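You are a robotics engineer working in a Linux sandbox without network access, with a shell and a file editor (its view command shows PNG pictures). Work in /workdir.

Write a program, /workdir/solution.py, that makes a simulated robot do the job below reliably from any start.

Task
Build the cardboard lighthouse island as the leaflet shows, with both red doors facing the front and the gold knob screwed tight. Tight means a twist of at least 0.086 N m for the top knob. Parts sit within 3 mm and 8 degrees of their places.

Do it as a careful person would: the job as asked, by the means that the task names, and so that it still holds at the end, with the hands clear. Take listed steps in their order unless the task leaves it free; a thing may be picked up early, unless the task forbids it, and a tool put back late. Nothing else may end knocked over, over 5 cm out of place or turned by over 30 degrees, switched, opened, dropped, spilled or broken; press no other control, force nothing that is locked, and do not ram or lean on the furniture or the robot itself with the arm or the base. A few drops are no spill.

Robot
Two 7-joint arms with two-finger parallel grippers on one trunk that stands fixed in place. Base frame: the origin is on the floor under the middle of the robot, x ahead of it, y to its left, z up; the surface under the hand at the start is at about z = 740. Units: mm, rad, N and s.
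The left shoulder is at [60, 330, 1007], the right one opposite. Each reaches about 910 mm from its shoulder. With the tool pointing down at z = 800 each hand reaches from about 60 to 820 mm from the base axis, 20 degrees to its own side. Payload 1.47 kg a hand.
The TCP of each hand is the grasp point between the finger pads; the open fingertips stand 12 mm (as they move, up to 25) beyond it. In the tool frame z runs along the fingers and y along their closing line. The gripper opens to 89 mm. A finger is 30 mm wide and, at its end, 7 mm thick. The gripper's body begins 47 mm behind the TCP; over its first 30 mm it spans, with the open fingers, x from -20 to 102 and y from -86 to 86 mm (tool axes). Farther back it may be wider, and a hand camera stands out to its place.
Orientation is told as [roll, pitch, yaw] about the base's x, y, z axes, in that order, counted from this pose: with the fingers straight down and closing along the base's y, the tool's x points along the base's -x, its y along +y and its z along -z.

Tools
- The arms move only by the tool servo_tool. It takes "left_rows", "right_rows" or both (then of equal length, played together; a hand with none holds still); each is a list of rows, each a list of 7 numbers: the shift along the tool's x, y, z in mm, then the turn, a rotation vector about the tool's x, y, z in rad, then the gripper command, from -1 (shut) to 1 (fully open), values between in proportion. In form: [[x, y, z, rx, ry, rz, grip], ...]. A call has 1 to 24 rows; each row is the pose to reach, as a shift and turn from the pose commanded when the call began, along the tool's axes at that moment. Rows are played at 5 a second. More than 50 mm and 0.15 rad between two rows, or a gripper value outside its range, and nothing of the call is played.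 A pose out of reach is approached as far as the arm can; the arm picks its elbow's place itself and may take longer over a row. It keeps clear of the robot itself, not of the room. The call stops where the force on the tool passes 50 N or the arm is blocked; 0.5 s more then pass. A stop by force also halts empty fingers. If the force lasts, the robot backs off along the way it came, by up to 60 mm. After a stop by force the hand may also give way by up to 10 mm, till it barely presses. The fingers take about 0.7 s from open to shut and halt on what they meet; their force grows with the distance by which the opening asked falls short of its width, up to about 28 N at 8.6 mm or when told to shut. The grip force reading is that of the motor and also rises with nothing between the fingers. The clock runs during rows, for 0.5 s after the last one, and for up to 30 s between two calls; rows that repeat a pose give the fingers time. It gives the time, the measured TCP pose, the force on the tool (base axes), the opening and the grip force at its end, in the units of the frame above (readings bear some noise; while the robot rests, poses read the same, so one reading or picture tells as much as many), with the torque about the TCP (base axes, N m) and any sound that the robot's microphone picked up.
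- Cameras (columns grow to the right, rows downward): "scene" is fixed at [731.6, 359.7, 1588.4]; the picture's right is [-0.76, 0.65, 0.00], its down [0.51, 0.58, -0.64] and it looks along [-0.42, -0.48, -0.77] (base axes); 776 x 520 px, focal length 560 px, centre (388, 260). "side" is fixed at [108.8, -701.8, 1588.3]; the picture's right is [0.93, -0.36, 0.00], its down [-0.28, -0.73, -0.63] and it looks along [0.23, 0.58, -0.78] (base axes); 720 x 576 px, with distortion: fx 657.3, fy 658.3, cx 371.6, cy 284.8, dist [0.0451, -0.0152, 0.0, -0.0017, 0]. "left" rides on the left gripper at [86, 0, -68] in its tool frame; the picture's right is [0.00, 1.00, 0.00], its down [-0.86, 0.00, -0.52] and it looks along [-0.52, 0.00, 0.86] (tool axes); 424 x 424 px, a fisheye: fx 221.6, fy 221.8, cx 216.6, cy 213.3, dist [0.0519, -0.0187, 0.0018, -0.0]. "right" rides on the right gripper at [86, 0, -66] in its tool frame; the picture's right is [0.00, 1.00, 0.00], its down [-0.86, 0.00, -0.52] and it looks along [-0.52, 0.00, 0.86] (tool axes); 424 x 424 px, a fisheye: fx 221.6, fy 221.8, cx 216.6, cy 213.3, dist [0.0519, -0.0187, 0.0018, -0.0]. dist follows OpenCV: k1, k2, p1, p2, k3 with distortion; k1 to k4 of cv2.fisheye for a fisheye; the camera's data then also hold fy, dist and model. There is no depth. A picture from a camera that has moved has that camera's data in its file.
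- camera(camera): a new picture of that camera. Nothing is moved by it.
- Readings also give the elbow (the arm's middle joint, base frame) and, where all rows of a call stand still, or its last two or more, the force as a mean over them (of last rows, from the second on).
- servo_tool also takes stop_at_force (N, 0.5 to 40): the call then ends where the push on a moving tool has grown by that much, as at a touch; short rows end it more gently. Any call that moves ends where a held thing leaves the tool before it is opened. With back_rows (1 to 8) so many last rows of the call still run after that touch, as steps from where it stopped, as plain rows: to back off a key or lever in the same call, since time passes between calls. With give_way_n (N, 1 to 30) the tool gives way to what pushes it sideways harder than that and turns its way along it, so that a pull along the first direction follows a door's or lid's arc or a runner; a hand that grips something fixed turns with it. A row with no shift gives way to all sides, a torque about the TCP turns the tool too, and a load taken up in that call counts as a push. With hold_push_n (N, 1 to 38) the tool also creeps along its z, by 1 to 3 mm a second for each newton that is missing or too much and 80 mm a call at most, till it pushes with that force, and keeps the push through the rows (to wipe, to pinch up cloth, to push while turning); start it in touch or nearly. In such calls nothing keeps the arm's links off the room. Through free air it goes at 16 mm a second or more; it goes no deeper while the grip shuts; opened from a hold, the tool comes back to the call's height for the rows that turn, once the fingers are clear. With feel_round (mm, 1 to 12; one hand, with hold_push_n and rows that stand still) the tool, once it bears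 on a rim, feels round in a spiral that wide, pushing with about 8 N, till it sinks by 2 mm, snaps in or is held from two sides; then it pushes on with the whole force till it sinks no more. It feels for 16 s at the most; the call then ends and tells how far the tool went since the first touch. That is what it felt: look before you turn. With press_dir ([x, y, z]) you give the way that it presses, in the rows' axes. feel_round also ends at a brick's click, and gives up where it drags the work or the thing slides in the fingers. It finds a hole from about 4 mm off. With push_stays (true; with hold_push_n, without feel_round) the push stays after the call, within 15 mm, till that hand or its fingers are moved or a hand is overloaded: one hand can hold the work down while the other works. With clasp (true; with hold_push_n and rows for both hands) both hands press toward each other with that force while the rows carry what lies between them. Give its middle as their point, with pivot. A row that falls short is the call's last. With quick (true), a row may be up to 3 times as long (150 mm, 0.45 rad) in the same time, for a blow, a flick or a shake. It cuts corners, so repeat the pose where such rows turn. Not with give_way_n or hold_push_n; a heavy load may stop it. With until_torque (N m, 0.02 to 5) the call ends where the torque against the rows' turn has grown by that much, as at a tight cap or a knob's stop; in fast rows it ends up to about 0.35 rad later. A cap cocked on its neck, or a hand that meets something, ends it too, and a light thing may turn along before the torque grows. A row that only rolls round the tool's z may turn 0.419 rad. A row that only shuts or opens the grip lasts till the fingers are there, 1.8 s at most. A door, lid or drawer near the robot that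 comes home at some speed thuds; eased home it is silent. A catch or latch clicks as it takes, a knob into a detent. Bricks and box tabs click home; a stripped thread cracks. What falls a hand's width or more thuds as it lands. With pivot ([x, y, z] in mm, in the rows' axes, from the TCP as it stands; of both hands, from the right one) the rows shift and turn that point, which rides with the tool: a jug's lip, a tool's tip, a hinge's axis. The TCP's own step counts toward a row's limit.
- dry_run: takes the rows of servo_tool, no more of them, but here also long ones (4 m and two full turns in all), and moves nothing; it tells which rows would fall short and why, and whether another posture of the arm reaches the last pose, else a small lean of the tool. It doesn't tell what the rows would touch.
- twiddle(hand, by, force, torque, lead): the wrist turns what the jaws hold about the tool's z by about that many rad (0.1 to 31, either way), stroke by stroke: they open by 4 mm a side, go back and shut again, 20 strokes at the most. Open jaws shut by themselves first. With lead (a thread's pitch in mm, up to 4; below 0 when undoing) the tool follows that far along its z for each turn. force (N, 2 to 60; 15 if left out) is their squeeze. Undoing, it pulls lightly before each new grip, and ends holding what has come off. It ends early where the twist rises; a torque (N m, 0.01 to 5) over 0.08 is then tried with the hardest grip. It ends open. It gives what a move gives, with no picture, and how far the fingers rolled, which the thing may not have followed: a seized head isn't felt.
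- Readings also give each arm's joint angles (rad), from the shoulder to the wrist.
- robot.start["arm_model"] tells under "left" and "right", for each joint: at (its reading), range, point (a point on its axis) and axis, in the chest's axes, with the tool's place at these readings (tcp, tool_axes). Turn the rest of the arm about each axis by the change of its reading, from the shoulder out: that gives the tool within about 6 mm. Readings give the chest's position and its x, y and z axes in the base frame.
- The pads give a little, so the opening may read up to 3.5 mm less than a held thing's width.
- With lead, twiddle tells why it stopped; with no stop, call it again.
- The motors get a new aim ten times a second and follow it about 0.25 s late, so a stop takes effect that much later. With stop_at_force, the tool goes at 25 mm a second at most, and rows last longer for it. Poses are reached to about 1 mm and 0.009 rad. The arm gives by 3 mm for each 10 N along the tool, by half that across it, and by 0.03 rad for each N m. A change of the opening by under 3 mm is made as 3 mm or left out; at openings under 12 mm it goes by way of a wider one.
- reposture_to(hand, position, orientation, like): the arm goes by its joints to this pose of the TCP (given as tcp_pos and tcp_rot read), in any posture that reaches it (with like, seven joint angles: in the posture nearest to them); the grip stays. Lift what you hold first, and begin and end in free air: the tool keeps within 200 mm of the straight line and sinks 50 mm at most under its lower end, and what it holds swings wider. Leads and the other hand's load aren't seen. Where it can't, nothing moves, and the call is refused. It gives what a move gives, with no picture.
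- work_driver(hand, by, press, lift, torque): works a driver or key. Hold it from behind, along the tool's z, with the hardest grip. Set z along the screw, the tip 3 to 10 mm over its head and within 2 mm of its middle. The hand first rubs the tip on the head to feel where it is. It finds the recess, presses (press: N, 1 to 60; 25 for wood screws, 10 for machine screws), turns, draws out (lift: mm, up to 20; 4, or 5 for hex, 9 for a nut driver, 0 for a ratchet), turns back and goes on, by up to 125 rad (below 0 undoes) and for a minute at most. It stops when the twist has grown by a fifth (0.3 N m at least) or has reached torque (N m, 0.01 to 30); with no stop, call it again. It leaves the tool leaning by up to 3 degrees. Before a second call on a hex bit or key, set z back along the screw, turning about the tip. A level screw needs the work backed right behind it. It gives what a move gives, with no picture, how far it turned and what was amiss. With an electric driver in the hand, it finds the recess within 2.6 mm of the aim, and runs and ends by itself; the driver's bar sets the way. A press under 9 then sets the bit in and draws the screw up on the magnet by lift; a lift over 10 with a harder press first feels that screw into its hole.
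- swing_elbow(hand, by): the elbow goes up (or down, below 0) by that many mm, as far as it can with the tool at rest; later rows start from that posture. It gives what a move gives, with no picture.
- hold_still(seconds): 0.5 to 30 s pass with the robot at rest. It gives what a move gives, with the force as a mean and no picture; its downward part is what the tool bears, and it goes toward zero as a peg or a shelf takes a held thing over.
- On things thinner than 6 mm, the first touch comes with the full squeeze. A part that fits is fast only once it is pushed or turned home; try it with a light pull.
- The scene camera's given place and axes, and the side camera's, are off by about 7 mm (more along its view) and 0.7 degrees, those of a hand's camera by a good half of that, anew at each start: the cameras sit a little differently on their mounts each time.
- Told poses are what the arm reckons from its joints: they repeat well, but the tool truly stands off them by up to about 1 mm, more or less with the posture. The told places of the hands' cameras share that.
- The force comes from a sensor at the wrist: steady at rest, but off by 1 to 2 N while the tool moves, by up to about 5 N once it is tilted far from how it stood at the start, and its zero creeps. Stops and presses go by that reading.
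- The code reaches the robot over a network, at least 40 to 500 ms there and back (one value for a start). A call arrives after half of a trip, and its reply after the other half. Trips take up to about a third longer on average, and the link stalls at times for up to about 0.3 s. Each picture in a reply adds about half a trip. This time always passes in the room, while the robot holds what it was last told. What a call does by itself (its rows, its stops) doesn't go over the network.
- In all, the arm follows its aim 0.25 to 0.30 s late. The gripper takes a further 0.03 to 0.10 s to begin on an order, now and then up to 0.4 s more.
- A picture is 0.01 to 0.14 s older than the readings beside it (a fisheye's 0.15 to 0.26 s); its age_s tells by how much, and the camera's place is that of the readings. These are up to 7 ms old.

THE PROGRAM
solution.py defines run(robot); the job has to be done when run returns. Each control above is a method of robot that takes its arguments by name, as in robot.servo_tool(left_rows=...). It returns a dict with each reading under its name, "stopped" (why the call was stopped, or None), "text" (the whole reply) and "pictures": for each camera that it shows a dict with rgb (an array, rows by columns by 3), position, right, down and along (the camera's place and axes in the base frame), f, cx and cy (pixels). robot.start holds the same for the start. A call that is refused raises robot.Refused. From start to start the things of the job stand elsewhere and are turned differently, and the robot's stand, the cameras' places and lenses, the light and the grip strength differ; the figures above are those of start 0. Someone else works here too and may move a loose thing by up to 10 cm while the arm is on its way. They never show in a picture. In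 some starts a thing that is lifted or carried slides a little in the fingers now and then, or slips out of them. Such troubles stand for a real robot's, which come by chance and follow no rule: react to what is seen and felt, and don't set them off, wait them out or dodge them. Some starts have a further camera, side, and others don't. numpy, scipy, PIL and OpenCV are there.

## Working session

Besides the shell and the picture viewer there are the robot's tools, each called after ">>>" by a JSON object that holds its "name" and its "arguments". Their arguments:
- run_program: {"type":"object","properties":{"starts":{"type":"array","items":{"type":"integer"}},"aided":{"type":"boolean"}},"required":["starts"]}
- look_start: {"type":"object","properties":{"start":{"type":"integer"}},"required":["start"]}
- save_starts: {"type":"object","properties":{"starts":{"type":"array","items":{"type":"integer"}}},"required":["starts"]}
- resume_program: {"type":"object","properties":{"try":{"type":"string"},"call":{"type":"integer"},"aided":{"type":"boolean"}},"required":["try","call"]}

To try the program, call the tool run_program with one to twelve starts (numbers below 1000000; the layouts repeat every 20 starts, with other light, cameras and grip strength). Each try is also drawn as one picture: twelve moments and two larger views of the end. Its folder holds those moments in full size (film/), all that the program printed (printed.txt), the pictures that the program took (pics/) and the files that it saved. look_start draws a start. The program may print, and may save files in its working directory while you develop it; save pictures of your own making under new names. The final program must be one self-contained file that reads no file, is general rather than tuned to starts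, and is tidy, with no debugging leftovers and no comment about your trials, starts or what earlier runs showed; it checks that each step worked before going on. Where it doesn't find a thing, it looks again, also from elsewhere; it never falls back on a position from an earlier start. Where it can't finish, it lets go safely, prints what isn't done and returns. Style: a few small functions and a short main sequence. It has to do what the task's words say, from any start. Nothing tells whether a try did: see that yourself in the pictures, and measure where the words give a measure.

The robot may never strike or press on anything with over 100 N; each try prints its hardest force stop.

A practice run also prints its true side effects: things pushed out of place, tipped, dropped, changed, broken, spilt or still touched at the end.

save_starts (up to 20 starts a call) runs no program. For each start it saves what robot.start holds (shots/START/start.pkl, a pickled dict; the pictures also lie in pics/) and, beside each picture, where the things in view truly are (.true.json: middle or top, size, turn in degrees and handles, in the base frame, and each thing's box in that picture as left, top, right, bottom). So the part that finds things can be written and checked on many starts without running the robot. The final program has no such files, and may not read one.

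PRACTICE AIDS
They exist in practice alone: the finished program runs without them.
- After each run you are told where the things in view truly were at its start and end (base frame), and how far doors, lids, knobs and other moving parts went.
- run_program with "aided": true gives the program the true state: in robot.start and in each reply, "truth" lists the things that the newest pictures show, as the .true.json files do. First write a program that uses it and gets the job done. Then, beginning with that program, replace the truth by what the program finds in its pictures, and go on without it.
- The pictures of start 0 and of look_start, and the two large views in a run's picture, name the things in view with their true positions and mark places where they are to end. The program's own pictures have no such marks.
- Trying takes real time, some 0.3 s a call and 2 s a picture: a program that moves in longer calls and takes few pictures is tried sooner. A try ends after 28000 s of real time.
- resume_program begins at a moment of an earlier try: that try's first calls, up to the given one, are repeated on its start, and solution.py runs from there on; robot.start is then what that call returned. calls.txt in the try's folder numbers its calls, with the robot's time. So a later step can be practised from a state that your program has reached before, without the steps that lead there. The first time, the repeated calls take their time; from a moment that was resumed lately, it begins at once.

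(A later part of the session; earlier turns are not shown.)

```bash
cd /workdir/dev; cat src/50_hand.py src/60_plan.py
```

```text
# ---------------------------------------------------------------- moving a hand

ARM_LENGTH, WRIST_BACK, WRIST_OFFSET, GAP = 632, 247, 76, 10
WRIST = np.vstack([ring(r, -np.sqrt(50 ** 2 - r ** 2), count=count) for r, count in ((10, 5), (30, 10), (46, 16))])


class Trouble(Exception):
    """A step that went wrong and may be tried again."""


class Moved(Trouble):
    """A part has to be looked for round a point."""

    def __init__(self, message, point):
        super().__init__(message)
        self.point = point


class BaseMoved(Trouble):
    """The base has to be found anew."""


def tool_at(position, yaw):
    return frame(position, (0, 0, yaw)) @ DOWN


def split_lean(tool):
    """A tool's orientation as a yaw and a lean (rotation vector) from straight down."""
    axis = np.cross((0, 0, -1), tool[:3, 2])
    lean = unit(axis) * np.arctan2(norm(axis), -tool[2, 2])
    return yaw_of(frame(turn=-lean) @ tool @ DOWN), lean


class Hand:
    def __init__(self, robot, name):
        self.robot, self.name, self.side = robot, name, 1 if name == 'left' else -1
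        self.shoulder = np.array([60, 330 * self.side, 1007])
        self.reply, self.bias, self.asked, self.tan = robot.start, np.zeros(3), OPEN, None
        self.load, self.width, self.goal, self.shunned = None, 0, None, []
        self.rest = self.upright_at((280, 430 * self.side, 1090), np.pi)
        self.told_mount = self.mount = inv(self.pose) @ camera_frame(robot.start['pictures'][name])

    @property
    def opening(self):
        return self.reply[self.name + '_grip_width']

    @property
    def joints(self):
        return np.array(self.reply[self.name + '_joint angles'])

    @property
    def twisted(self):
        """Whether the upper arm has rolled away from the elbow-up posture, in which the arm is steadiest."""
        return abs(self.joints[2]) > 0.8

    @property
    def points(self):
        """Points all over the hand and its load, in the tool's frame."""
        points = hand_points(round(self.opening), round(max(self.asked, self.opening)))
        return np.vstack([points, apply(self.load.pose, self.load.part.points)]) if self.load else points

    @property
    def pose(self):
        T = frame(self.reply[self.name + '_tcp_pos'] + self.bias)
        T[:3, :3] = Rotation.from_euler('xyz', self.reply[self.name + '_tcp_rot']).as_matrix()
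        return T @ DOWN

    def bearing(self, position):
        return np.arctan2(position[1] - self.shoulder[1], position[0] - self.shoulder[0])

    def wound(self, tool):
        """How far the last joint is wound from its one end (0) toward the other (two pi)."""
        return self.side * (split_lean(tool)[0] - self.bearing(tool[:3, 3])) % (2 * np.pi)

    def yaw_for(self, position, wound):
        return self.bearing(position) + self.side * wound

    def upright_at(self, position, wound):
        return tool_at(position, self.yaw_for(position, wound))

    def overreach(self, tool):
        """By how much the arm would have to be longer to take this pose easily."""
        x, y, z = apply(inv(tool), self.shoulder)
        return np.hypot(np.hypot(x, y) - WRIST_OFFSET, z + WRIST_BACK) - ARM_LENGTH

    def wrist_points(self, tool):
        """Points on the underside of the wrist and the forearm's end."""
        wrist = apply(tool, (*WRIST_OFFSET * unit(apply(inv(tool), self.shoulder)[:2]), -WRIST_BACK))
        back = unit(self.shoulder - wrist)
        middles = wrist + grid((0, 61), (-60, 61), 0, 60).reshape(-1, 3) @ [back, np.cross(back, (0, 0, 1)), back]
        return (middles[:, None] + WRIST).reshape(-1, 3)

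    def within_reach(self, tool):
        """The pose, shifted toward the shoulder as far as needed."""
        while self.overreach(tool) > 0:
            tool = frame(5 * unit((self.shoulder - tool[:3, 3]) * (1, 1, 0))) @ tool
        return tool

    def path(self, start, end, step):
        """Poses along a straight line; the yaw takes the way round that the last joint allows."""
        (yaw0, lean0), (yaw1, lean1) = split_lean(start), split_lean(end)
        turn = self.yaw_for(end[:3, 3], self.wound(end)) - self.yaw_for(start[:3, 3], self.wound(start))
        shift = end[:3, 3] - start[:3, 3]
        if norm(shift) < 150 and abs(wrap(turn)) < 0.1:
            turn = wrap(turn)
        count = int(max(norm(shift) / step, (abs(turn) + norm(lean1 - lean0)) / 0.14)) + 1
        return [frame(start[:3, 3] + f * shift, lean0 + f * (lean1 - lean0)) @ spin(yaw0 + f * turn) @ DOWN
                for f in np.arange(1, count + 1) / count]

    def order(self, control, **arguments):
        try:
            self.reply = getattr(self.robot, control)(**arguments)
        except self.robot.Refused as refusal:
            raise Trouble(f'{control} was refused ({refusal})')

    def is_at(self, tool):
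        miss = inv(tool) @ self.pose
        return norm(miss[:3, 3]) < 4 and norm(turn_of(miss)) < 0.04

    def play(self, poses, **options):
        """Goes through the poses; tells whether it got to the last."""
        start, grip = self.pose, float(np.clip(2 * self.asked / OPEN - 1, -1, 1))
        for i in range(0, len(poses), 22):
            steps = [inv(start) @ pose for pose in poses[i:i + 22]]
            rows = [[*map(float, T[:3, 3]), *map(float, turn_of(T)), grip] for T in steps]
            self.order('servo_tool', **{self.name + '_rows': rows}, **options)
            start = start @ steps[-1]
            if self.reply['stopped'] or i + 22 < len(poses) and not self.is_at(start):
                return False
        return self.is_at(start)

    def go(self, *waypoints, step=45, **options):
        poses = [self.pose]
        for waypoint in waypoints:
            poses += self.path(poses[-1], waypoint, step)
        return self.play(poses[1:] + poses[-1:], **options)

    def arrive(self, tool):
        """Makes sure that the last move has ended at a pose."""
        if not self.reply['stopped'] and not self.is_at(tool) and norm((self.pose - tool)[:3, 3]) < 12:
            self.go(tool)
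        if self.load:
            self.check_load()
        if not self.is_at(tool):
            raise Trouble(f"the {self.name} hand didn't arrive ({self.reply['stopped'] or 'out of reach'})")

    def move(self, *waypoints, step=45):
        self.go(*waypoints, step=step)
        self.arrive(waypoints[-1])

    def rise(self, height):
        self.move(self.within_reach(up(height) @ self.pose), step=20)

    def press_down(self, force):
        self.play([self.pose] * 6, hold_push_n=force, press_dir=(-self.pose[2, :3]).tolist())

    def weigh(self):
        self.order('hold_still', seconds=2)
        return -self.reply[self.name + '_ft_force'][2]

    def reposture(self, tool):
        """Goes to a pose by the joints, into the elbow-up posture. The way there has to be free all round."""
        angles = Rotation.from_matrix((tool @ DOWN)[:3, :3]).as_euler('xyz')
        like = [0.15 - self.side * self.bearing(tool[:3, 3]), 0, 0, 1.7, 0, 1.3, self.wound(tool) - np.pi]
        try:
            self.order('reposture_to', hand=self.name, position=tool[:3, 3].tolist(), orientation=angles.tolist(),
                       like=like)
        except Trouble as refusal:
            print('      refused', refusal, self.pose[:3, 3], tool[:3, 3], self.joints)  #LOG
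            self.move(tool)

    def chain(self, joints):
        """How the tool stands at these joint angles, compared with the arm's model."""
        model, T = self.robot.start['arm_model'][self.name], frame(self.robot.start['chest position'])
        for at, point, axis, angle in zip(model['at'], model['point'], model['axis'], joints):
            T = T @ frame(point, np.multiply(axis, angle - at)) @ frame(np.negative(point))
        return T

    def picture(self):
        return self.robot.camera(camera=self.name)['pictures'][self.name]

    def look(self):
        picture = self.picture()
        tool = camera_frame(picture) @ inv(self.told_mount)
        self.bias = self.bias + tool[:3, 3] - self.pose[:3, 3]
        return View(picture, tool, self.mount, self.opening, self.tan)

    def calibrate(self, tools, travel):
        """Travels to each pose and looks, first four times at the base; returns the board's pose and the views."""
        def error_of(view, errors):
            return self.chain(joints[views.index(view)] + errors) @ inv(self.chain(joints[views.index(view)]))

        pictures, mounts, joints = [], [], []
        for tool in tools:
            travel(self, tool)
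            pictures.append(self.picture())
            mounts.append(inv(self.pose) @ camera_frame(pictures[-1]))
            joints.append(self.joints)
        told = mounts[0] @ frame(turn=np.mean([turn_of(inv(mounts[0]) @ T) for T in mounts], 0))
        told[:3, 3] = np.mean([T[:3, 3] for T in mounts], 0)
        views = [View(picture, camera_frame(picture) @ inv(told), told, OPEN) for picture in pictures]
        found = calibrate_views(views, told, error_of)
        if found is None:
            raise Trouble(f"the {self.name} camera doesn't see the base well")
        self.told_mount, (self.mount, board) = told, found
        self.tan = np.median(np.vstack([view.mat_tones(board) for view in views]), 0)
        for view in views:
            view.tan = self.tan
        return board, views

    def viewpoints(self, board, round_number=0):
        """Four poses that look at the base and four that look over this hand's side of the table."""
        middle, tools = apply(board, (-25, 20 * self.side, 0)), []
        for wound, pitch in np.array([(45, 22), (135, -14), (225, 22), (315, -14)]) * DEG:
            tool = self.upright_at(middle, wound) @ frame(turn=(0, -pitch, 0))
            back = 265 / -tool[2, 2]
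            tools.append(tool @ frame((back * 0.15 - 65, 0, -back)))
        for x, y, wound in (-110, 190, 270), (-40, 330, 200), (90, 300, 120), (40, 280, 40):
            place = apply(board, (x, (y + 60 * (round_number % 2)) * self.side, 265))
            tools.append(self.upright_at(place, (30 + (wound - 30 + 75 * round_number) % 300) * DEG))
        return [self.within_reach(tool) for tool in tools]

    def set_fingers(self, opening):
        self.asked = float(np.clip(opening, 0, OPEN))
        self.play([self.pose] * 2)

    def close_on(self, width):
        """Squeezes a thing of that width gently, as card needs; tells whether it is between the fingers."""
        self.set_fingers(width - 4.5)
        print('      grip', width, round(self.opening, 1), self.reply[self.name + '_gripper_force'], self.reply[self.name + '_ft_force'])  #LOG
        self.width = width
        return self.holds and self.opening < width + 2

    @property
    def holds(self):
        return self.opening > self.asked + 1.7

    def check_load(self):
        if not self.holds:
            name, self.load = self.load.name, None
            raise Moved(f'the {name} slipped out', self.pose[:3, 3])

    def let_go(self):
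        self.set_fingers(self.width + GAP)
        self.load = None


# ---------------------------------------------------------------- room for the hand, and grasps

MARGINS, TIGHTNESS = (2, 4, 8, 14), np.array([3, 1.2, 0.3, 0])
DEPTHS = -2, -0.7, 0.3, 1.3, 2.5, 4, 5.5, 7
NEIGHBOURHOOD = grid((-50, 51), (-50, 51), 0, 10).reshape(-1, 3)
MEETING_PLACE = np.array([330, 0, MAT_GUESS + 320])


class Room:
    """The heights of all that stands on the table, widened by each of the margins."""

    def __init__(self, board, bodies):
        cells = grid((-100, 1100), (-750, 750), 0, 2)
        heights = np.full(cells.shape[:2], board[2, 3] + TABLE, np.float32)
        for shape, pose in bodies:
            for solid in shape.solids:
                i, j = self.cells(apply(pose, solid.corners))
                window = np.s_[max(i.min() - 2, 0):i.max() + 3, max(j.min() - 2, 0):j.max() + 3]
                heights[window] = np.maximum(heights[window], solid.top(pose, cells[window], 1))
        discs = [cv2.getStructuringElement(cv2.MORPH_ELLIPSE, (margin + 1, margin + 1)) for margin in MARGINS]
        self.heights = np.dstack([cv2.dilate(heights, kernel) for kernel in discs])

    @staticmethod
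    def cells(points):
        return np.clip((points[:, :2] + (101, 751)) // 2, 0, (599, 749)).astype(int).T

    def over(self, points):
        """The heights at the points' x and y, for each margin."""
        return self.heights[tuple(self.cells(points))]

    def crowding(self, place):
        """By how much things stand higher than a place, on average, within a hand's width of it."""
        return (self.over(place + NEIGHBOURHOOD)[:, -1] - place[2]).clip(0).mean()

    def rise(self, hand, tool, points):
        """For each margin, how far the tool has to rise for these points of it to be clear."""
        spare = np.where(points[:, 2] < -45, 8, 2)
        points = np.vstack([apply(tool, points) - spare[:, None] * (0, 0, 1), hand.wrist_points(tool)])
        return (self.over(points) - points[:, 2:]).max(0)


@functools.lru_cache(None)
def grasps(name, by_stem):
    """(cost, the tool's pose in the part's frame, width) of each way to hold a part."""
    part, found = PARTS[name], []
    grips = [(0, 16, yaw, 6) for yaw in range(0, 360 // part.turns, 15)] if by_stem else part.grips
    for bottom, top, yaw, width in grips:
        tip, facing = fingertip(width), frame((0, 0, (bottom + top) / 2), (0, 0, yaw * DEG))
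        lines = apply(facing, [[(x, 0, z * (top - bottom)) for z in np.linspace(-0.5, 0.5, 40)] for x in (0, -3, 3)])
        for pitch, aside, deep in itertools.product([*range(-120, 121, 15), -8, 8], (0, -9, 9, -16, 16), DEPTHS):
            grasp = facing @ DOWN @ frame(turn=(0, pitch * DEG, 0)) @ frame((aside, 0, deep - tip))
            x, _, z = apply(inv(grasp), lines).T
            held = np.mean((abs(x) < 14) & (z < tip), 0) * (top - bottom)
            cost = 0.2 * max(12 - held[0], 0) - 0.01 * held[0] + 0.08 * (held[0] - held.min()) + 0.04 * abs(aside)
            awkward = 1.5 * (grasp[2, 0] < 0) + 3 * abs(grasp[2, 2] - 0.45) - 0.1 * min(deep, 3) if by_stem else 0
            if held[0] > 3.5:
                found.append((cost + awkward, grasp, width))
    return found


def lean_cost(tools):
    lean = np.arccos(np.clip(-tools[..., 2, 2], -1, 1))
    return np.where(lean < 63 * DEG, 0.7 * (lean / (30 * DEG)) ** 2, np.inf)


def best_pose(hand, room, tools, width, may_rise, headroom):
    """(cost, tool) of the best among the tool's poses. It may stop short by may_rise and needs headroom above."""
    best, points = (np.inf, None), hand_points(round(width), round(width + GAP))
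    for cost, tool in zip(lean_cost(tools), tools):
        if cost < best[0] and abs(hand.wound(tool) - np.pi) < 152 * DEG and hand.overreach(up(headroom) @ tool) < 0:
            rise = room.rise(hand, tool, points).clip(0)
            cost += np.where(rise <= may_rise, TIGHTNESS + 0.025 * rise, np.inf).min()
            cost += 0.03 * abs(hand.wound(tool) - np.pi)
            cost += sum(norm((tool - bad)[:2, 3]) < 30 and norm(turn_of(inv(bad) @ tool)) < 0.4 for bad in hand.shunned)
            if cost < best[0]:
                best = cost, tool
    return best


def alike(name, pose, flipped_too=False):
    """The poses in which a part looks the same as in this one."""
    part = PARTS[name]
    count = 1 if part.door else part.turns
    sides = [pose, pose @ part.flip] if flipped_too and part.plain and not part.door else [pose]
    return np.array([side @ spin(2 * np.pi * i / count) for side in sides for i in range(count)])


def seat_limits(step):
    """How far above its place a part may be left to slide down its peg, and the headroom needed."""
    return max(step.caught - 12, 0), step.stroke + 35


class Plan:
    """A hand's best grasp to take a part from a source pose and to set it at a step's seat; one may be left out.

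    suits is a further test of the grasp and its width."""

    def __init__(self, hand, room, step, source=None, seat=None, suits=None):
        by_stem = seat is None and bool(suits and PARTS[step.name].stem)
        ends = [] if source is None else [(alike(step.name, source, flipped_too=True), 1.6 * by_stem, 60)]
        ends += [] if seat is None else [(alike(step.name, seat), *seat_limits(step))]
        options = [(cost, cost + sum(lean_cost(end[0] @ grasp).min() for end in ends), grasp, width)
                   for cost, grasp, width in grasps(step.name, by_stem)]
        self.hand, self.cost, self.grasp, self.width, self.take, unsuited = hand, 12, None, 0, None, []
        for cost, bound, grasp, width in sorted(options, key=lambda option: option[1]):
            if bound >= self.cost:
                break
            if any(np.allclose(inv(grasp)[:2], inv(other)[:2]) for other in unsuited):
                continue
            tools = []
            for poses, may_rise, headroom in ends:
                if cost < self.cost:
                    more, tool = best_pose(hand, room, poses @ grasp, width, may_rise, headroom)
                    cost, tools = cost + more, tools + [tool]
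            points = apply(grasp, hand_points(round(width + 3)))
            if cost < self.cost and all(solid.depth(points).max() < 0 for solid in PARTS[step.name].solids):
                if not suits or suits(grasp, width):
                    self.cost, self.grasp, self.width, self.take = cost, grasp, width, tools[0]
                else:
                    unsuited.append(grasp)

    def __bool__(self):
        return self.take is not None


def hands_apart(between, giver_width, taker_width):
    """Whether the taker's way in to a pose in the giver's frame and the giver's way out are clear of each other."""
    solids = fingers(round(giver_width + GAP)) + [PALM] + BEHIND_PALM
    points = hand_points(round(taker_width + GAP))
    margins = np.where(points[:, 2] < -45, 12, 2.5)
    poses = [up(out) @ between @ up(-back) for out, back in ((0, 0), (0, 25), (20, 0))]
    return all((solid.depth(apply(T, points)) < -margins).all() for T in poses for solid in solids)


def plan_meeting(giver, taker, name, held, held_width, grasp, width):
    """The giver's pose that offers a part which it holds by one grasp, and the taker's pose for another; or None."""
    options, load = [], Thing(name, inv(held))
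    for between in alike(name, load.pose) @ grasp:
        for lean, yaw in itertools.product((30, 45, 60, 72), range(0, 360, 30)):
            offer = frame(turn=(-giver.side * lean * DEG, 0, 0)) @ tool_at((0, 0, 0), yaw * DEG)
            offer[:3, 3] = MEETING_PLACE - apply(offer, load.middle)
            take = offer @ between
            if take[1, 2] * taker.side < -0.3 and take[2, 2] < -0.4:
                twists = np.array([giver.wound(offer), taker.wound(take)]) - np.pi
                cost = (lean * DEG) ** 2 + norm(split_lean(take)[1]) ** 2 + 0.3 * twists @ twists
                options += [(cost, offer, between)] if max(abs(twists)) < 120 * DEG else []
    for _, offer, between in sorted(options, key=lambda option: option[0])[:60]:
        if hands_apart(between, held_width, width):
            return offer, offer @ between
    return None
```

```bash
cd /workdir/dev; cat src/70_table.py src/40_find.py
```

```text
# ---------------------------------------------------------------- what is on the table

ALOFT = 300
COLUMN = Shape([disc(150, 700, 1100)])
SEARCHES = (12, sorted({part.colour for part in PARTS.values()}), 0.45), (38, ['fir'], 0.45), (38, ['cream'], 0.15)


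def retried(action, tries):
    for number in range(tries - 1):
        try:
            return action(number)
        except Trouble as trouble:
            print(f'Trying again: {trouble}.')
    return action(tries - 1)


class Table:
    """What is known of the base, the built and the loose parts, and the ways of the hands among them.

    site is the board's pose at the beginning; the base may slide away from it, the things round it stay."""

    def __init__(self, robot):
        self.hands = [Hand(robot, 'left'), Hand(robot, 'right')]
        self.steps, self.model = leaflet_steps(), BASE
        self.site, self.board, self.loose = None, None, []

    @property
    def screens(self):
        return [(self.model, self.board), (HOLDER, self.site), (LEAFLET, self.site)]

    def floor(self, points, wider=0):
        """The height of the table, mat, sea or island under the points."""
        levels = (MAT.solids[0], self.site), (BASE.solids[0], self.board), (BASE.solids[1], self.board)
        return np.max([solid.top(pose, points, wider) for solid, pose in levels], 0).clip(self.site[2, 3] + TABLE)

    def room(self, without=None):
        loose = [(thing.part, thing.pose) for thing in self.loose if thing is not without]
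        columns = [(COLUMN, frame(hand.shoulder * (1, 1, 0))) for hand in self.hands]
        return Room(self.site, [(MAT, self.site)] + self.screens + loose + columns)

    def free_spot(self, room, hand):
        """The place on the mat with most room round it, on a hand's side."""
        places = apply(self.site, grid((-125, 60), (-300, 301), 0, 25).reshape(-1, 3))
        return min(places, key=lambda place: room.crowding(place) + 0.003 * norm(place - hand.rest[:3, 3]))

    def other(self, hand):
        return self.hands[hand is self.hands[0]]

    def nearer_hand(self, point):
        return min(self.hands, key=lambda hand: norm(hand.shoulder - point))

    def way(self, hand, goal):
        """Poses that take a hand and its load over all that is in the way to a goal."""
        room, points, poses = self.room(), hand.points, [hand.pose] + hand.path(hand.pose, goal, 35)
        floor = self.site[2, 3] + 40
        heights = [pose[2, 3] + max(room.rise(hand, pose, points)[-1] + 10, floor - apply(pose, points)[:, 2].min(), 0)
                   for pose in poses]
        heights = ndimage.maximum_filter1d(heights, 3)
        heights = np.minimum(np.maximum.accumulate(heights), np.maximum.accumulate(heights[::-1])[::-1])
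        return [hand.within_reach(up(z - pose[2, 3]) @ pose) for pose, z in zip(poses, heights)] + [goal]

    def aloft(self, hand, tool):
        """The pose, raised till the hand and its load are well above everything."""
        return hand.within_reach(up(max(self.site[2, 3] + ALOFT - apply(tool, hand.points)[:, 2].min(), 0)) @ tool)

    def reach(self, hand, goal):
        """Takes a hand to a goal: low for a load or a short way, else high up and by the joints."""
        start = hand.pose
        if hand.load or norm((goal - start)[:3, 3]) < 120 and not hand.twisted:
            if hand.go(*self.way(hand, goal)) or hand.reply['stopped']:
                return hand.arrive(goal)
            print('      short', hand.name, hand.joints)  #LOG
            hand.go(*self.way(hand, start))
        hand.move(*self.way(hand, self.aloft(hand, hand.pose)))
        hand.reposture(self.aloft(hand, goal))
        if not hand.is_at(goal):
            hand.move(*self.way(hand, goal))

    def park(self, hand):
        if not hand.is_at(hand.rest):
            self.reach(hand, hand.rest)

    def travel(self, hand, goal):
        self.park(self.other(hand))
        hand.goal = goal
        self.reach(hand, goal)

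    def look_from(self, hand, tool):
        self.travel(hand, hand.within_reach(tool))
        return hand.look()

    def peek(self, hand, point, yaw, height=60):
        """Looks down at a point from as near as is clear, with the camera on the side that the yaw gives."""
        wound = np.clip(hand.wound(tool_at(point, yaw)), 30 * DEG, 330 * DEG)
        tool = hand.within_reach(hand.upright_at(point + (0, 0, height), wound))
        rise = self.room().rise(hand, tool, hand_points(round(hand.asked)))[-1]
        return self.look_from(hand, up(max(rise + 15, 0)) @ tool)

    def see_board(self, view, near, screens=()):
        """The board's pose as this view shows it, exact near a given point; follows the base if it has slid."""
        for doubt, reaches in (1, (4, 3, 2, 1.5, 1.5)), (6, (16, 12, 8, 6, 4, 3, 2, 1.5, 1.5)):
            sigma = [1.5 * doubt, 1.5 * doubt, 1, 0.003, 0.003, 0.006 * doubt]
            board, support = fit_pose([view], self.model, self.board, sigma, reaches, screens, frame(near))
            shift = apply(board @ inv(self.board), near) - near
            print(f'      board {support.mean():.2f} n {len(support)}', shift, turn_of(board @ inv(self.board)) * 1000)  #LOG
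            if support.mean() > 0.5:
                turn = spin(yaw_of(board @ inv(self.board)))
                self.board = frame(near + shift * (1, 1, 0)) @ turn @ frame(-near) @ self.board
                return up(shift[2]) @ self.board
        raise BaseMoved('the base is no longer where it was')

    def find_base(self):
        """Looks for the base from high up."""
        for x, y in itertools.product((400, 520), (-100, 100, -300, 300)):
            hand = self.nearer_hand(np.array([x, y, 1000]))
            self.other(hand).reposture(self.other(hand).rest)
            hand.reposture(hand.within_reach(hand.upright_at((x, y, 1090), np.pi / 4)))
            view = hand.look()
            board = spot_base(view)
            if board is not None:
                return fit_pose([view], self.model, board, [8, 8, 0, 0, 0, 0.03], (8, 6, 4, 3, 2))[0]
        raise Trouble('the base is nowhere to be seen')

    def clashes(self, thing, others):
        """Whether a thing would be where one of the others is, or within the model, the holder or the leaflet."""
        points = apply(thing.pose, np.vstack([thing.part.body, thing.part.middle]))
        depths = [solid.depth(apply(inv(pose), points)).max() for shape, pose in self.screens for solid in shape.solids]
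        return max(depths) > 3.5 or any(other.covers(thing.middle, 3) for other in others)

    def lacking(self, things):
        """The names of the parts that are still to be set and not among the things."""
        wanted = collections.Counter(step.name for step in self.steps)
        return list(wanted - collections.Counter(thing.name for thing in things))

    def fits_in(self, views, xs, ys, seen, elsewhere):
        """Fits of the parts that aren't seen to the patches of their colours within an area of the site."""
        built = [(PARTS[step.name], self.board @ step.place) for step in leaflet_steps()[:-len(self.steps)]]
        backdrops, lost = [(CLUTTER, self.site)] + built, self.lacking(seen + elsewhere)
        for height, colours, quorum in SEARCHES:
            missing = [name for name in self.lacking(seen) if PARTS[name].height >= height]
            colours = [colour for colour in colours if any(PARTS[name].colour == colour for name in missing)]
            plane = apply(self.site, grid(xs, ys, 0, 3))
            plane[..., 2] = self.floor(plane) + height
            for colour, spot in spots(views, self.screens, backdrops, self.site[2, 3] + TABLE, plane, colours, quorum):
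                if not any(thing.covers(spot) for thing in seen + elsewhere):
                    names = [name for name in missing if PARTS[name].colour == colour]
                    yield from identify(views, self.screens, self.floor, spot, names, lost)

    def notice(self, views, xs, ys):
        """Brings the loose parts up to date within an area of the site."""
        xs, ys, screens = np.clip(xs, -212, 280), np.clip(ys, -500, 500), self.screens
        seen, elsewhere, fits = [], [], []
        for thing in self.loose:
            x, y, _ = apply(inv(self.site), thing.middle)
            near = best_views(views, apply(thing.pose, thing.part.body), screens)
            if near and xs[0] < x < xs[1] and ys[0] < y < ys[1]:
                height, tilt = (1.5, 0.06) if thing.tilted else (0.5, 0.02) if thing.part.stem else (0.02, 0.002)
                again = refit(thing, near, screens, [2, 2, height, tilt, tilt, 0.05], (4, 3, 2, 1.5), least_colour=0.3)
                print(f'      again {thing.name} {thing.match:.2f}>{again.match:.2f}', again.middle - thing.middle)  #LOG
                (seen if again.match > max(0.7 * thing.match, FAIR_MATCH) else fits).append(again)
            else:
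                elsewhere.append(thing)
        lost = self.lacking(seen + elsewhere)
        fits += self.fits_in(views, xs, ys, seen, elsewhere)
        for thing in sorted(fits, key=lambda thing: -thing.evidence * (1 + (thing.name in lost))):
            likely = thing.match > (LEAST_MATCH if thing.name in lost else SURE_MATCH)
            if likely and thing.name in self.lacking(seen) and not self.clashes(thing, seen + elsewhere):
                seen.append(thing)
                if thing.part.door:
                    showing = [view for view in views if colour_match([view], thing.part, thing.pose) > 0.3]
                    turned = door_pose(thing, showing, screens)
                    thing.pose = thing.pose if turned is None else turned
                print(f'      new {thing.name} {thing.match:.2f}', thing.middle, round(tilt_of(thing.pose) / DEG))  #LOG
        self.loose = seen + elsewhere

    def forget(self, thing):
        self.loose = [other for other in self.loose if other is not thing]

    def begin(self):
        """Finds the board, fits the cameras' mounts to it and lists the loose parts."""
        start = [View(hand.robot.start['pictures'][hand.name], hand.pose, hand.mount, OPEN) for hand in self.hands]
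        boards = [pose for pose in map(spot_base, start) if pose is not None]
        for hand in self.hands:
            hand.go(hand.within_reach(up(max(1080 - hand.pose[2, 3], 0)) @ hand.pose))
            hand.reposture(hand.rest)
        self.site = self.board = boards[0] if boards else self.find_base()
        surveys = [retried(functools.partial(self.survey, hand), 3) for hand in self.hands[::-1]]
        board = np.mean([board for board, _ in surveys], 0)
        self.site = self.board = frame(board[:3, 3], (0, 0, yaw_of(board)))
        for board, views in surveys:
            for view in views:
                view.camera = self.site @ inv(board) @ view.camera
        self.notice(surveys[0][1] + surveys[1][1], (-300, 300), (-500, 500))

    def survey(self, hand, attempt):
        if attempt:
            self.park(hand)
            self.site = self.board = self.find_base()
        return hand.calibrate(hand.viewpoints(self.board, attempt), self.travel)

    def look_around(self, point):
        hand = self.nearer_hand(point)
        views = [self.peek(hand, point, hand.yaw_for(point, wound * DEG), 170) for wound in (70, 180, 290)]
        self.notice(views, *np.add.outer(apply(inv(self.site), point)[:2], (-170, 170)))

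    def find(self, name, attempt):
        """A loose part, of two alike the fallen one first; the hands look over the table if there is none."""
        for hand in self.hands if all(thing.name != name for thing in self.loose) else ():
            hand.asked = OPEN
            views = [self.look_from(hand, tool) for tool in hand.viewpoints(self.board, attempt + 1)]
            self.notice(views, (-300, 300), sorted((-130 * hand.side, 500 * hand.side)))
        known = [thing for thing in self.loose if thing.name == name]
        if not known:
            raise Trouble(f'the {name} is nowhere to be seen')
        return max(known, key=lambda thing: thing.match * (1.5 if thing.tilted else 1))

    def confirm(self, thing, views):
        """The thing as close views show it; if it is gone, the surroundings are searched."""
        self.notice(views, *np.add.outer(apply(inv(self.site), thing.middle)[:2], (-90, 90)))
        for other in self.loose:
            if other.name == thing.name and norm(other.middle - thing.middle) < 8:
                return other
        raise Moved(f'the {thing.name} is no longer where it was', thing.middle)


# ---------------------------------------------------------------- finding parts

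LEAST_MATCH, FAIR_MATCH, SURE_MATCH = 0.25, 0.4, 0.55


class Thing:
    """A part at a pose, with how well the pictures match it (0 to 1) and how much of them it explains."""

    def __init__(self, name, pose, match=1.0, evidence=0.0):
        self.name, self.part, self.pose, self.match, self.evidence = name, PARTS[name], pose, match, evidence

    @property
    def middle(self):
        return apply(self.pose, self.part.middle)

    @property
    def tilted(self):
        return abs(self.pose[2, 2]) < np.cos(6 * DEG)

    def covers(self, point, margin=8):
        """Whether a point lies within the thing's outline as seen from above."""
        return any(solid.top(self.pose, point, margin) > -np.inf for solid in self.part.coloured)


def best_views(views, points, screens, count=4):
    """The nearest views that show most of the points."""
    distances = [norm(view.camera[:3, 3] - points.mean(0)) for view in views]
    clear = [i for i in np.argsort(distances) if views[i].sees(points, screens).mean() > 0.7]
    return [views[i] for i in clear[:count] if distances[i] < 1.6 * distances[clear[0]]]


def colour_match(views, part, pose):
    """The share of a part's silhouettes that has its colour, less that of the bands round them."""
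    hits, area, spill, band = sum(view.colour_counts(part, pose) for view in views)
    return hits / max(area, 1) - spill / max(band, 1)


def fit_silhouette(thing, views, sigma):
    """Moves a thing till its silhouette covers its colour best."""
    def moved(x):
        return frame(thing.middle + x[:3] * sigma[:3], x[3:] * sigma[3:]) @ frame(-thing.middle) @ thing.pose

    best = optimize.minimize(lambda x: 0.004 * x @ x - colour_match(views, thing.part, moved(x)), np.zeros(6),
                             method='Nelder-Mead', options={'initial_simplex': np.eye(7, 6) - 0.15, 'maxfev': 160})
    return Thing(thing.name, moved(best.x))


def refit(thing, views, screens, sigma, reaches, pivot=None, least_colour=0):
    pivot = frame(thing.middle) if pivot is None else pivot
    pose, support = fit_pose(views, thing.part, thing.pose, sigma, reaches, screens, pivot)
    colour = np.sqrt(max(colour_match(views, thing.part, pose), least_colour))
    return Thing(thing.name, pose, colour * support.mean(), colour * (support - 0.33).sum())


def spots(views, screens, backdrops, table_height, plane, colours, quorum):
    """Colour and middle of each patch on a grid of points that a quorum of the views agree on.

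    What is seen against one of the backdrops doesn't count."""
    def weight(view):
        rays = points - view.camera[:3, 3]
        behind = points + rays * (table_height - 1 - points[:, 2:]) / np.minimum(rays[:, 2:], -1)
        return (view.sees(points, screens) & view.sees(behind, backdrops)) / norm(rays, axis=1) ** 4

    points, step = plane.reshape(-1, 3), norm((plane[0, 0] - plane[0, 1])[:2])
    weights = np.array([weight(view) for view in views])
    weights = (weights / (weights.sum(0) + 1e-13)).reshape(len(views), *plane.shape[:2])
    pixels = [view.pixels(plane) for view in views]
    for colour in colours:
        share = sum(w * sample(view.colours[colour], at) for view, w, at in zip(views, weights, pixels))
        depth = ndimage.gaussian_filter(ndimage.distance_transform_edt(ndimage.binary_fill_holes(share > quorum)), 1)
        peaks = (depth == ndimage.maximum_filter(depth, 30 // step)) & (depth * step > 3) & (depth * step < 36)
        for peak in map(tuple, np.argwhere(peaks)):
            core = (norm(plane - plane[peak], axis=-1) < 25) & (depth > 0.7 * depth[peak])
            if peaks[peak]:
                peaks[core] = False
                yield colour, plane[core].mean(0)


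def resting(name, floor, spot, turn):
    """A part that is turned so and rests at a spot; floor gives the heights under points."""
    part, pose = PARTS[name], turn.copy()
    pose[:2, 3] = (spot - apply(turn, part.middle))[:2]
    corners = apply(pose, np.vstack([part.corners, (part.corners + np.roll(part.corners, 9, 0)) / 2]))
    return Thing(name, up(np.max(floor(corners) - corners[:, 2])) @ pose)


def standing_guesses(name, floor, spot):
    """The ways a part may stand at a spot, level, in the holder or over an edge, with the doubt in height and tilt."""
    part, around = PARTS[name], ring(28, 0, count=16)
    uphill = unit((floor(spot + around) - floor(spot)) @ around)
    on_edge = floor(spot + 28 * uphill) > floor(spot - 6 * uphill) + 1
    for yaw in np.arange(0, 360 / part.turns, 30) * DEG:
        for raised in (0, HOLDER_BOTTOM) if part.stem else (0,):
            level = resting(name, floor, spot, spin(yaw))
            level.pose[2, 3] = floor(spot) + raised
            yield level, (0.5, 0.03) if part.stem else (0.05, 0.003)
        for lean in (14 * DEG, 26 * DEG) if on_edge else ():
            yield resting(name, floor, spot, frame(turn=lean * np.cross(uphill, (0, 0, 1))) @ spin(yaw)), (1.5, 0.08)


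def fallen_guesses(name, floor, spot):
    """The ways in which a part may lean, lie or stand on its head at a spot."""
    part = PARTS[name]
    for tilt, roll in itertools.product((35, 65, 90, 115, 150, 180), range(0, 360 // part.turns, 90)):
        for yaw in range(0, 360 // part.turns if tilt == 180 else 360, 30) if tilt <= 90 or not part.plain else ():
            turn = spin(yaw * DEG) @ frame(turn=(0, tilt * DEG, 0)) @ spin(roll * DEG)
            yield resting(name, floor, spot, turn), (3, 0.12)


def is_steady(thing, floor):
    """Whether a thing neither floats nor sinks in, and has its middle over where it touches the floor."""
    points = apply(thing.pose, thing.part.points)
    gaps = points[:, 2] - floor(points, -2)
    touching = cv2.convexHull(np.float32(points[gaps < gaps.min() + 2.5, :2]))
    return abs(gaps.min()) < 3 and cv2.pointPolygonTest(touching, thing.middle[:2].tolist(), True) > -2.5


def best_fit(views, screens, floor, guesses, count):
    """Fits so many of the guesses that cover their colour best; returns the best fit in a list, if there is one."""
    scored = [(colour_match(views, thing.part, thing.pose), thing, doubt) for thing, doubt in guesses]
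    fits = []
    for colour, thing, (height, tilt) in sorted(scored, key=lambda guess: -guess[0])[:count]:
        sigma = np.array([5, 5, height, tilt, tilt, 0.3])
        if colour > 0.15:
            fits.append(refit(fit_silhouette(thing, views, sigma), views, screens, sigma / 4, (3, 2, 1.5)))
        if colour > 0.25 and height < 2:
            fits.append(refit(thing, views, screens, sigma, (5, 4, 3, 2, 1.5)))
    for thing in fits:
        if tilt_of(thing.pose) > 10 * DEG:
            thing.evidence *= 0.8 if is_steady(thing, floor) else 0.4
    return sorted(fits, key=lambda thing: -thing.evidence)[:1]


def identify(views, screens, floor, spot, names, lost):
    """Fits of the named parts at a spot; if none of them stands there plainly, the lost ones may have fallen."""
    views, fits = best_views(views, ring(15, spot[2], spot, 8), screens), []
    best = functools.partial(best_fit, views, screens, floor)
    for name in names if views else ():
        fits += best(standing_guesses(name, floor, spot), 3)
    for name in lost if views and all(thing.match < SURE_MATCH for thing in fits) else ():
        for rough in best(fallen_guesses(name, floor, spot), 3) if name in names else ():
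            fits += [rough] + best(fallen_guesses(name, floor, rough.middle), max(48 // PARTS[name].turns, 12))
            fits += best(standing_guesses(name, floor, rough.middle), 3)
    return fits


def wall_redness(views, screens, part, poses, heights):
    """For each of a part's poses, how red its wall is at these heights where the door would be."""
    depth, half_width = part.door
    patch = [(-depth, y, z) for y in np.linspace(-half_width, half_width, 7) for z in heights]
    points, outward = np.array([apply(pose, patch) for pose in poses]), -np.array(poses)[:, :3, 0]
    red, weight = np.zeros(len(poses)), np.zeros(len(poses))
    for view in views:
        rays = view.camera[:3, 3] - points.mean(1)
        facing = (unit(rays) * outward).sum(1) * view.sees(points.mean(1), screens)
        share = (facing > 0.25) * facing / norm(rays, axis=1) ** 4
        tint = np.log(sample(view.rgb, view.pixels(points)) + 4).mean(1) @ (1, -1, 0) - view.tan[0]
        red, weight = red + share * tint, weight + share
    return red / (weight + 1e-20)


def door_pose(thing, views, screens):
    """A thing's pose with the door on its -x side and reaching to its underside; None if no view shows the door."""
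    part, redness = thing.part, functools.partial(wall_redness, views, screens, thing.part)
    turns = np.arange(0, 360, 2 if part.turns == ROUND else 180) * DEG
    red = redness([thing.pose @ spin(turn) for turn in turns], part.height / 2 + np.arange(-4, 4, 2))
    if red.max() < 0.12:
        return None
    near = (abs(wrap(turns - turns[red.argmax()])) < 0.5) * (red - 0.6 * red.max()).clip(0)
    pose = thing.pose @ spin(np.angle(near @ np.exp(1j * turns)))
    flipped = pose @ part.flip @ spin(np.pi)
    low, high = redness([pose, flipped], (2.5, 3.5))
    print('      red', round(red.max(), 2), round(low, 2), round(high, 2))  #LOG
    return flipped if high > low + 0.2 else pose
```

```bash
cd /workdir/dev; cat src/30_view.py; cat rec.py x.py build.py
```

```text
# ---------------------------------------------------------------- pictures and edge fitting

HUES = {'tan': (0, 0.03), 'pale': (-0.18, -0.22), 'red': (0.75, -0.12), 'orange': (0.37, 0.49), 'yellow': (0, 0.7),
        'green': (-0.62, 0.24), 'blue': (-0.7, -0.55)}


def camera_frame(picture):
    u, _, v = np.linalg.svd(np.array([picture['right'], picture['down'], picture['along']], float).T)
    T = frame(picture['position'])
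    T[:3, :3] = u @ v
    return T


def sample(image, pixels):
    pixels = np.asarray(pixels, np.float32)
    rows = pixels.reshape(len(pixels), -1, 2)
    return cv2.remap(image, rows, None, cv2.INTER_LINEAR).reshape(pixels.shape[:-1] + image.shape[2:])


class View:
    """A hand camera's picture with the poses of the tool and the camera; tan is the mat's usual tone in it."""

    def __init__(self, picture, tool, mount, opening, tan=None):
        self.lens = {key: picture[key] for key in ('f', 'fy', 'cx', 'cy', 'dist')}
        self.rgb = picture['rgb'].astype(np.float32)
        self.tool, self.camera, self.tan = tool, tool @ mount, tan
        self.screens = [(Shape(fingers(round(opening)) + [PALM]), tool)]

    def contrast(self):
        """Brightness and two colour differences at twice the size, for finding edges."""
        red, green, blue = np.moveaxis(self.rgb, -1, 0)
        contrast = np.dstack([(red + green + blue) / 3, (red - green) * 1.2, (blue - (red + green) / 2) * 1.2])
        return cv2.resize(contrast, None, fx=2, fy=2, interpolation=cv2.INTER_CUBIC)

    def tones(self):
        """Two measures of hue and one of brightness for each pixel."""
        smooth = cv2.GaussianBlur(self.rgb, (0, 0), 0.7)
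        red, green, blue = np.moveaxis(np.log(smooth + 4) + 0.45 * (smooth / 255) ** 6, -1, 0)
        return np.dstack([red - green, green - blue, (red + green + blue) / 3])

    def mat_tones(self, board):
        points = apply(board, grid((-200, 140), (-350, 350), 0, 8).reshape(-1, 3))
        return sample(self.tones(), self.pixels(points))[self.sees(points, [(BASE, board), (LEAFLET, board)])]

    def colours(self):
        """A mask for each colour of the parts, judged against the tan of the mat."""
        tone = self.tones() - self.tan
        near = tone[(norm(tone[..., :2], axis=-1) < 0.07) & (abs(tone[..., 2]) < 0.7)]
        tone = tone - (np.median(near, 0) if len(near) > 3000 else 0)
        nearest = np.argmin([norm(tone[..., :2] - hue, axis=-1) for hue in HUES.values()], 0)
        masks = {name: nearest == i for i, name in enumerate(HUES)}
        masks['gold'] = norm(tone[..., :2] - (0.1, 0.47), axis=-1) < 0.23
        masks['black'] = masks['pale'] & (tone[..., 2] < -0.3)
        masks['grey'] = masks['pale'] & (abs(tone[..., 2] + 0.2) < 0.75)
        masks['cream'] = (masks['pale'] | masks['tan']) & (tone[..., :2].sum(-1) < -0.1) & (tone[..., 2] > -0.55)
        masks['pale'] &= tone[..., 2] > -0.55
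        bright = np.log(self.rgb[..., 1] + 4)
        grain = cv2.GaussianBlur(abs(bright - cv2.GaussianBlur(bright, (0, 0), 1.5)), (0, 0), 2.5)
        patches = ndimage.label(ndimage.binary_opening(masks['green'] & (grain < 0.03), iterations=4))[0]
        shore = ndimage.binary_dilation(ndimage.binary_opening(masks['blue'], iterations=2), iterations=8)
        lawn = (patches > 0) & (np.bincount(patches.ravel(), 1 + 8 * shore.ravel())[patches] > 2500)
        masks['fir'] = masks['green'] & ~ndimage.binary_dilation(lawn, iterations=4)
        return {name: mask.astype(np.uint8) for name, mask in masks.items()}

    def project(self, points):
        """Pixels of points given in the camera's frame."""
        lens, k = self.lens, self.lens['dist']
        off_axis = np.hypot(points[..., 0], points[..., 1]) + 1e-9
        angle = np.arctan2(off_axis, points[..., 2]).clip(0, 1.6)
        bent = angle * (1 + k[0] * angle ** 2 + k[1] * angle ** 4 + k[2] * angle ** 6 + k[3] * angle ** 8)
        return points[..., :2] * (bent / off_axis)[..., None] * (lens['f'], lens['fy']) + (lens['cx'], lens['cy'])

    def pixels(self, points):
        return self.project(apply(inv(self.camera), points))

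    def sees(self, points, screens=()):
        """Which points lie in the picture, hidden neither by the hand nor by (shape, pose) screens."""
        pixels, size = self.pixels(points), np.array(self.rgb.shape[1::-1])
        seen = (norm(pixels - size / 2, axis=1) < 0.53 * size[0]) & ((pixels > 4) & (pixels < size - 5)).all(1)
        for shape, pose in [*self.screens, *screens]:
            back = inv(pose)
            seen[seen] = ~shape.hides(apply(back, points[seen]), apply(back, self.camera[:3, 3]))
        return seen

    def colour_counts(self, part, pose):
        """The pixels of a part's colour and all pixels, in its silhouette and in a band round it."""
        corners = [self.pixels(apply(pose, solid.corners)) for solid in part.coloured]
        low = np.maximum(np.vstack(corners).min(0).astype(int) - 5, 0)
        high = np.maximum(np.vstack(corners).max(0).astype(int) + 6, 0)
        mask = self.colours[part.colour][low[1]:high[1], low[0]:high[0]]
        if min(mask.shape) < 8:
            return np.zeros(4)
        inside = np.zeros(mask.shape, np.uint8)
        for pixels in corners:
            cv2.fillConvexPoly(inside, cv2.convexHull(np.int32((pixels - low) * 16)), 1, shift=4)
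        band = cv2.dilate(inside, np.ones((7, 7))) - inside
        return np.array([(mask * inside).sum(), inside.sum(), (mask * band).sum(), band.sum()], float)

    def edges(self, pixels, normals, reach):
        """The offset (px) and strength of the likeliest edge along each normal."""
        steps = np.arange(-reach - 1, reach + 1.01, 0.25)
        line = pixels[:, None] + steps[:, None] * normals[:, None]
        along = (normals[:, ::-1] * (1, -1))[:, None]
        profile = sum(sample(self.contrast, (line + a * along) * 2 + 0.5) for a in (-0.8, 0, 0.8)) / 3
        slope, steps = norm(profile[:, 6:] - profile[:, :-6], axis=-1), steps[4:-4]
        peaks = (slope[:, 1:-1] >= slope[:, :-2]) & (slope[:, 1:-1] >= slope[:, 2:])
        merit = peaks * slope[:, 1:-1] * np.exp(-(steps / reach) ** 2)
        best, row = merit.argmax(1), np.arange(len(pixels))
        a, b, c = (slope[row, best + i] for i in range(3))
        fine = np.clip(0.5 * (a - c) / np.minimum(a - 2 * b + c, -1e-6), -1, 1)
        return steps[best] + 0.25 * fine, b * peaks[row, best]


def match_outline(view, shape, to_camera, screens, reach):
    """A shape's visible outline points, the picture's edges next to them, the normals and weights."""
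    eye = inv(to_camera)[:3, 3]
    distance = norm(eye - shape.corners.mean(0))
    points, directions = shape.outline(eye, max(distance / 130, np.ptp(shape.corners, axis=0).max() / 90))
    seen = view.sees(apply(view.camera @ to_camera, points), screens)
    points, directions = points[seen], directions[seen]
    if not len(points):
        return points, np.zeros((0, 2)), np.zeros((0, 2)), np.zeros(0), np.zeros(0)
    pixels = view.project(apply(to_camera, points))
    tangents = view.project(apply(to_camera, points + 0.2 * directions)) - pixels
    normals = unit(tangents)[:, ::-1] * (1, -1)
    offsets, strengths = view.edges(pixels, normals, reach)
    return points, pixels + offsets[:, None] * normals, normals, np.clip((strengths - 3) / 18, 0, 1), offsets


def fit(sights, placing, sigma, reaches):
    """Fits parameters with prior 0 +- sigma to the edges in (view, shape, screens) sights.

    placing(parameters) gives each shape's pose in its camera's frame. Returns the parameters and, for each
    outline point, how well it lies on an edge (0 to 1)."""
    sigma = np.asarray(sigma, float)
    x = np.zeros(len(sigma))

    def misses(at):
        return np.concatenate([((view.project(apply(T, m[0])) - m[1]) * m[2]).sum(1)
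                               for (view, _, _), T, m in zip(sights, placing(at * sigma), matches)])

    for reach in reaches:
        matches = [match_outline(view, shape, T, screens, reach)
                   for (view, shape, screens), T in zip(sights, placing(x * sigma))]
        trust, miss = np.concatenate([m[3] for m in matches]), misses(x)
        if len(miss) < 10:
            return x * sigma, np.zeros(1)
        slopes = np.stack([misses(x + step) - miss for step in 1e-3 * np.eye(len(x))], 1) / 1e-3
        step = np.zeros(len(x))
        for _ in range(6):
            weights = trust / (1 + ((miss + slopes @ step) / (0.25 * reach)) ** 2) / (0.4 * reach) ** 2
            step = -np.linalg.solve(slopes.T @ (slopes * weights[:, None]) + np.eye(len(x)),
                                    slopes.T @ (weights * miss) + x)
        x += step
    return x * sigma, np.sqrt(trust) * np.exp(-((miss + slopes @ step) / 0.7) ** 2)


def fit_pose(views, shape, pose, sigma, reaches, screens=(), pivot=None):
    """Refines a pose by shifts along and turns about the axes of a pivot frame, by default at the shape's middle."""
    pivot = frame(apply(pose, shape.middle)) if pivot is None else pivot
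    before, after = [inv(view.camera) @ pivot for view in views], inv(pivot) @ pose

    def placing(x):
        moved = frame(x[:3], x[3:]) @ after
        return [T @ moved for T in before]

    x, support = fit([(view, shape, screens) for view in views], placing, sigma, reaches)
    return pivot @ frame(x[:3], x[3:]) @ after, support


def spot_base(view):
    """The board's rough pose from the blue sea and the green island in it, or None."""
    step = 3
    plane = grid((50, 950), (-600, 600), MAT_GUESS + SEA, step)
    red, green, blue = np.moveaxis(sample(view.rgb, view.pixels(plane)) + 8, -1, 0)
    sea, land = (blue > 1.5 * red) & (blue > 1.1 * green), (green > 1.3 * red) & (green > 1.1 * blue)
    both = cv2.morphologyEx((sea | land).astype(np.uint8), cv2.MORPH_CLOSE, np.ones((3, 3)))
    count, labels = cv2.connectedComponents(cv2.morphologyEx(both, cv2.MORPH_OPEN, np.ones((5, 5))))
    worth = [min((sea & (labels == i)).sum(), (land & (labels == i)).sum()) for i in range(1, count)]
    if max(worth, default=0) * step ** 2 < 8000:
        return None
    patch = labels == 1 + np.argmax(worth)
    middle, size, angle = cv2.minAreaRect(plane[patch & sea][:, :2].astype(np.float32))
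    if abs(max(size) - 249) > 30 or abs(min(size) - 179) > 25:
        return None
    yaw = angle * DEG + (np.pi / 2 if size[0] > size[1] else 0)
    if (plane[patch & land][:, :2].mean(0) - middle) @ (np.cos(yaw), np.sin(yaw)) < 0:
        yaw += np.pi
    return frame((*middle, MAT_GUESS), (0, 0, wrap(yaw)))


def fit_mount(sights, told, error_of):
    """The camera's place on the hand, the errors of the joints' readings and the board's pose.

    sights are (view, the board's pose in its camera, weight); error_of gives what joint errors do to a view."""
    def unpack(x):
        return told @ frame(4 * x[:3], 0.007 * x[3:6]), 0.002 * x[6:13], start @ frame(x[13:16], (0, 0, x[16] / 100))

    def misses(x):
        mount, errors, board = unpack(x)
        gaps = [(inv(board) @ error_of(view, errors) @ view.tool @ mount @ seen, weight) for view, seen, weight in sights]
        return np.concatenate([x[:13], x[15:16]] + [w * np.r_[T[:3, 3] / 0.4, turn_of(T) / 0.004] for T, w in gaps])

    start = sights[0][0].camera @ sights[0][1]
    start = frame((*start[:2, 3], MAT_GUESS), (0, 0, yaw_of(start)))
    return unpack(optimize.least_squares(misses, np.zeros(17), loss='soft_l1').x)


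def calibrate_views(views, told, error_of):
    """Sets the views' cameras right; returns the camera's place on the hand and the board's pose, or None."""
    guesses = [spot_base(view) for view in views[:4]]
    for doubt, reaches in (10, (8, 6, 4, 3, 2, 1.5)), (3, (5, 4, 3, 2, 1.5)), (2, (3, 2, 1.5)):
        fits = [(view, *fit_pose([view], BASE, guess, [doubt] * 3 + [0.015] * 3, reaches))
                for view, guess in zip(views, guesses) if guess is not None]
        sights = [(view, inv(view.camera) @ pose, min(support.sum() / 700, 1))
                  for view, pose, support in fits if support.mean() > 0.6]
        if len(sights) < 3:
            return None
        mount, errors, board = fit_mount(sights, told, error_of)
        for view in views:
            view.camera = error_of(view, errors) @ view.tool @ mount
        guesses = [board] * len(views)
    print('   calibration', np.round([s.mean() for _, _, s in fits], 2), errors * 1000, board[:3, 3], mount[:3, 3])  #LOG
    return mount, board


# ---- dev recorder
import pickle as _pk, time as _tm, traceback as _tb
np.set_printoptions(precision=2, suppress=True, linewidth=170)
class _Rec:
    def __init__(s, r):
        s._r = r; s.start = r.start; s.Refused = r.Refused; s.n = 0; s.f = open('rec.pkl', 'wb'); _pk.dump(('start', {}, r.start), s.f)
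    def __getattr__(s, k):
        def call(**kw):
            try: rep = getattr(s._r, k)(**kw)
            except s.Refused as e:
                _pk.dump((k, kw, 'REFUSED ' + str(e)), s.f); s.f.flush(); raise
            s.n += 1; _pk.dump((k, kw, rep), s.f); s.f.flush(); return rep
        return call
_run = run
def run(robot):
    _run(_Rec(robot))
import types as _ty, sys as _sy
_m = _ty.ModuleType('sol'); _m.__dict__.update(globals()); _sy.modules['sol'] = _m
Step.__new__.__defaults__ = (0, 0)
for _c in (Table, Hand, Thing, Part, Shape, Solid, Plan, View, Step): _c.__module__ = 'sol'
def load_state(robot, path):
    n, table, more = _pk.load(open('/workdir/runs/' + path, 'rb')); robot.n = n
    for h in table.hands: h.robot = robot
    for t in table.loose + [m for m in more if isinstance(m, Thing)]: t.part = PARTS[t.name]
    table.steps = leaflet_steps()[-len(table.steps):]
    return (table, *more)
def save_state(table, tag, *more):
    robot = table.hands[0].robot
    for h in table.hands: h.robot = None
    open('states.txt', 'a').write(f'{tag} {robot.n}\n')
    _pk.dump((robot.n, table, more), open(f'state_{tag}.pkl', 'wb'))
    for h in table.hands: h.robot = robot
import builtins as _bi
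def print(*a, **k):
    with open('log.txt', 'a') as f: _bi.print(*a, file=f)
    if not str(a[0]).startswith((' ', '==', 'left', 'right')): _bi.print(*a)
def run(robot):
    p = list(robot.start['pictures'].values())[0]['position']
    best = None
    for run_ in RUNS:
        t, = load_state(robot, run_)
        d = min(norm((h.pose @ h.told_mount)[:3, 3] - p) for h in t.hands)
        if best is None or d < best[0]: best = d, run_
    print('resuming', best)
    t, = load_state(robot, best[1])
    finish(t)
RUNS = ['029_start98/state_6.pkl', '029_start97/state_6.pkl']
#!/usr/bin/env python3
# build.py [extra.py ...] : dev build (with recorder and LOG lines); build.py final : clean build
import glob,sys,re,os
os.chdir('/workdir/dev')
src=''.join(open(f).read() for f in sorted(glob.glob('src/*.py')))
open('sol.py','w').write(src)
if sys.argv[1:]==['final']:
    src=''.join(l for l in src.splitlines(True) if not l.rstrip().endswith('#LOG'))
else:
    src+=''.join('\n\n'+open(f).read() for f in sys.argv[1:])+open('rec.py').read()
open('../solution.py','w').write(src); compile(src,'solution.py','exec'); print(len(src.splitlines()),'lines')
```

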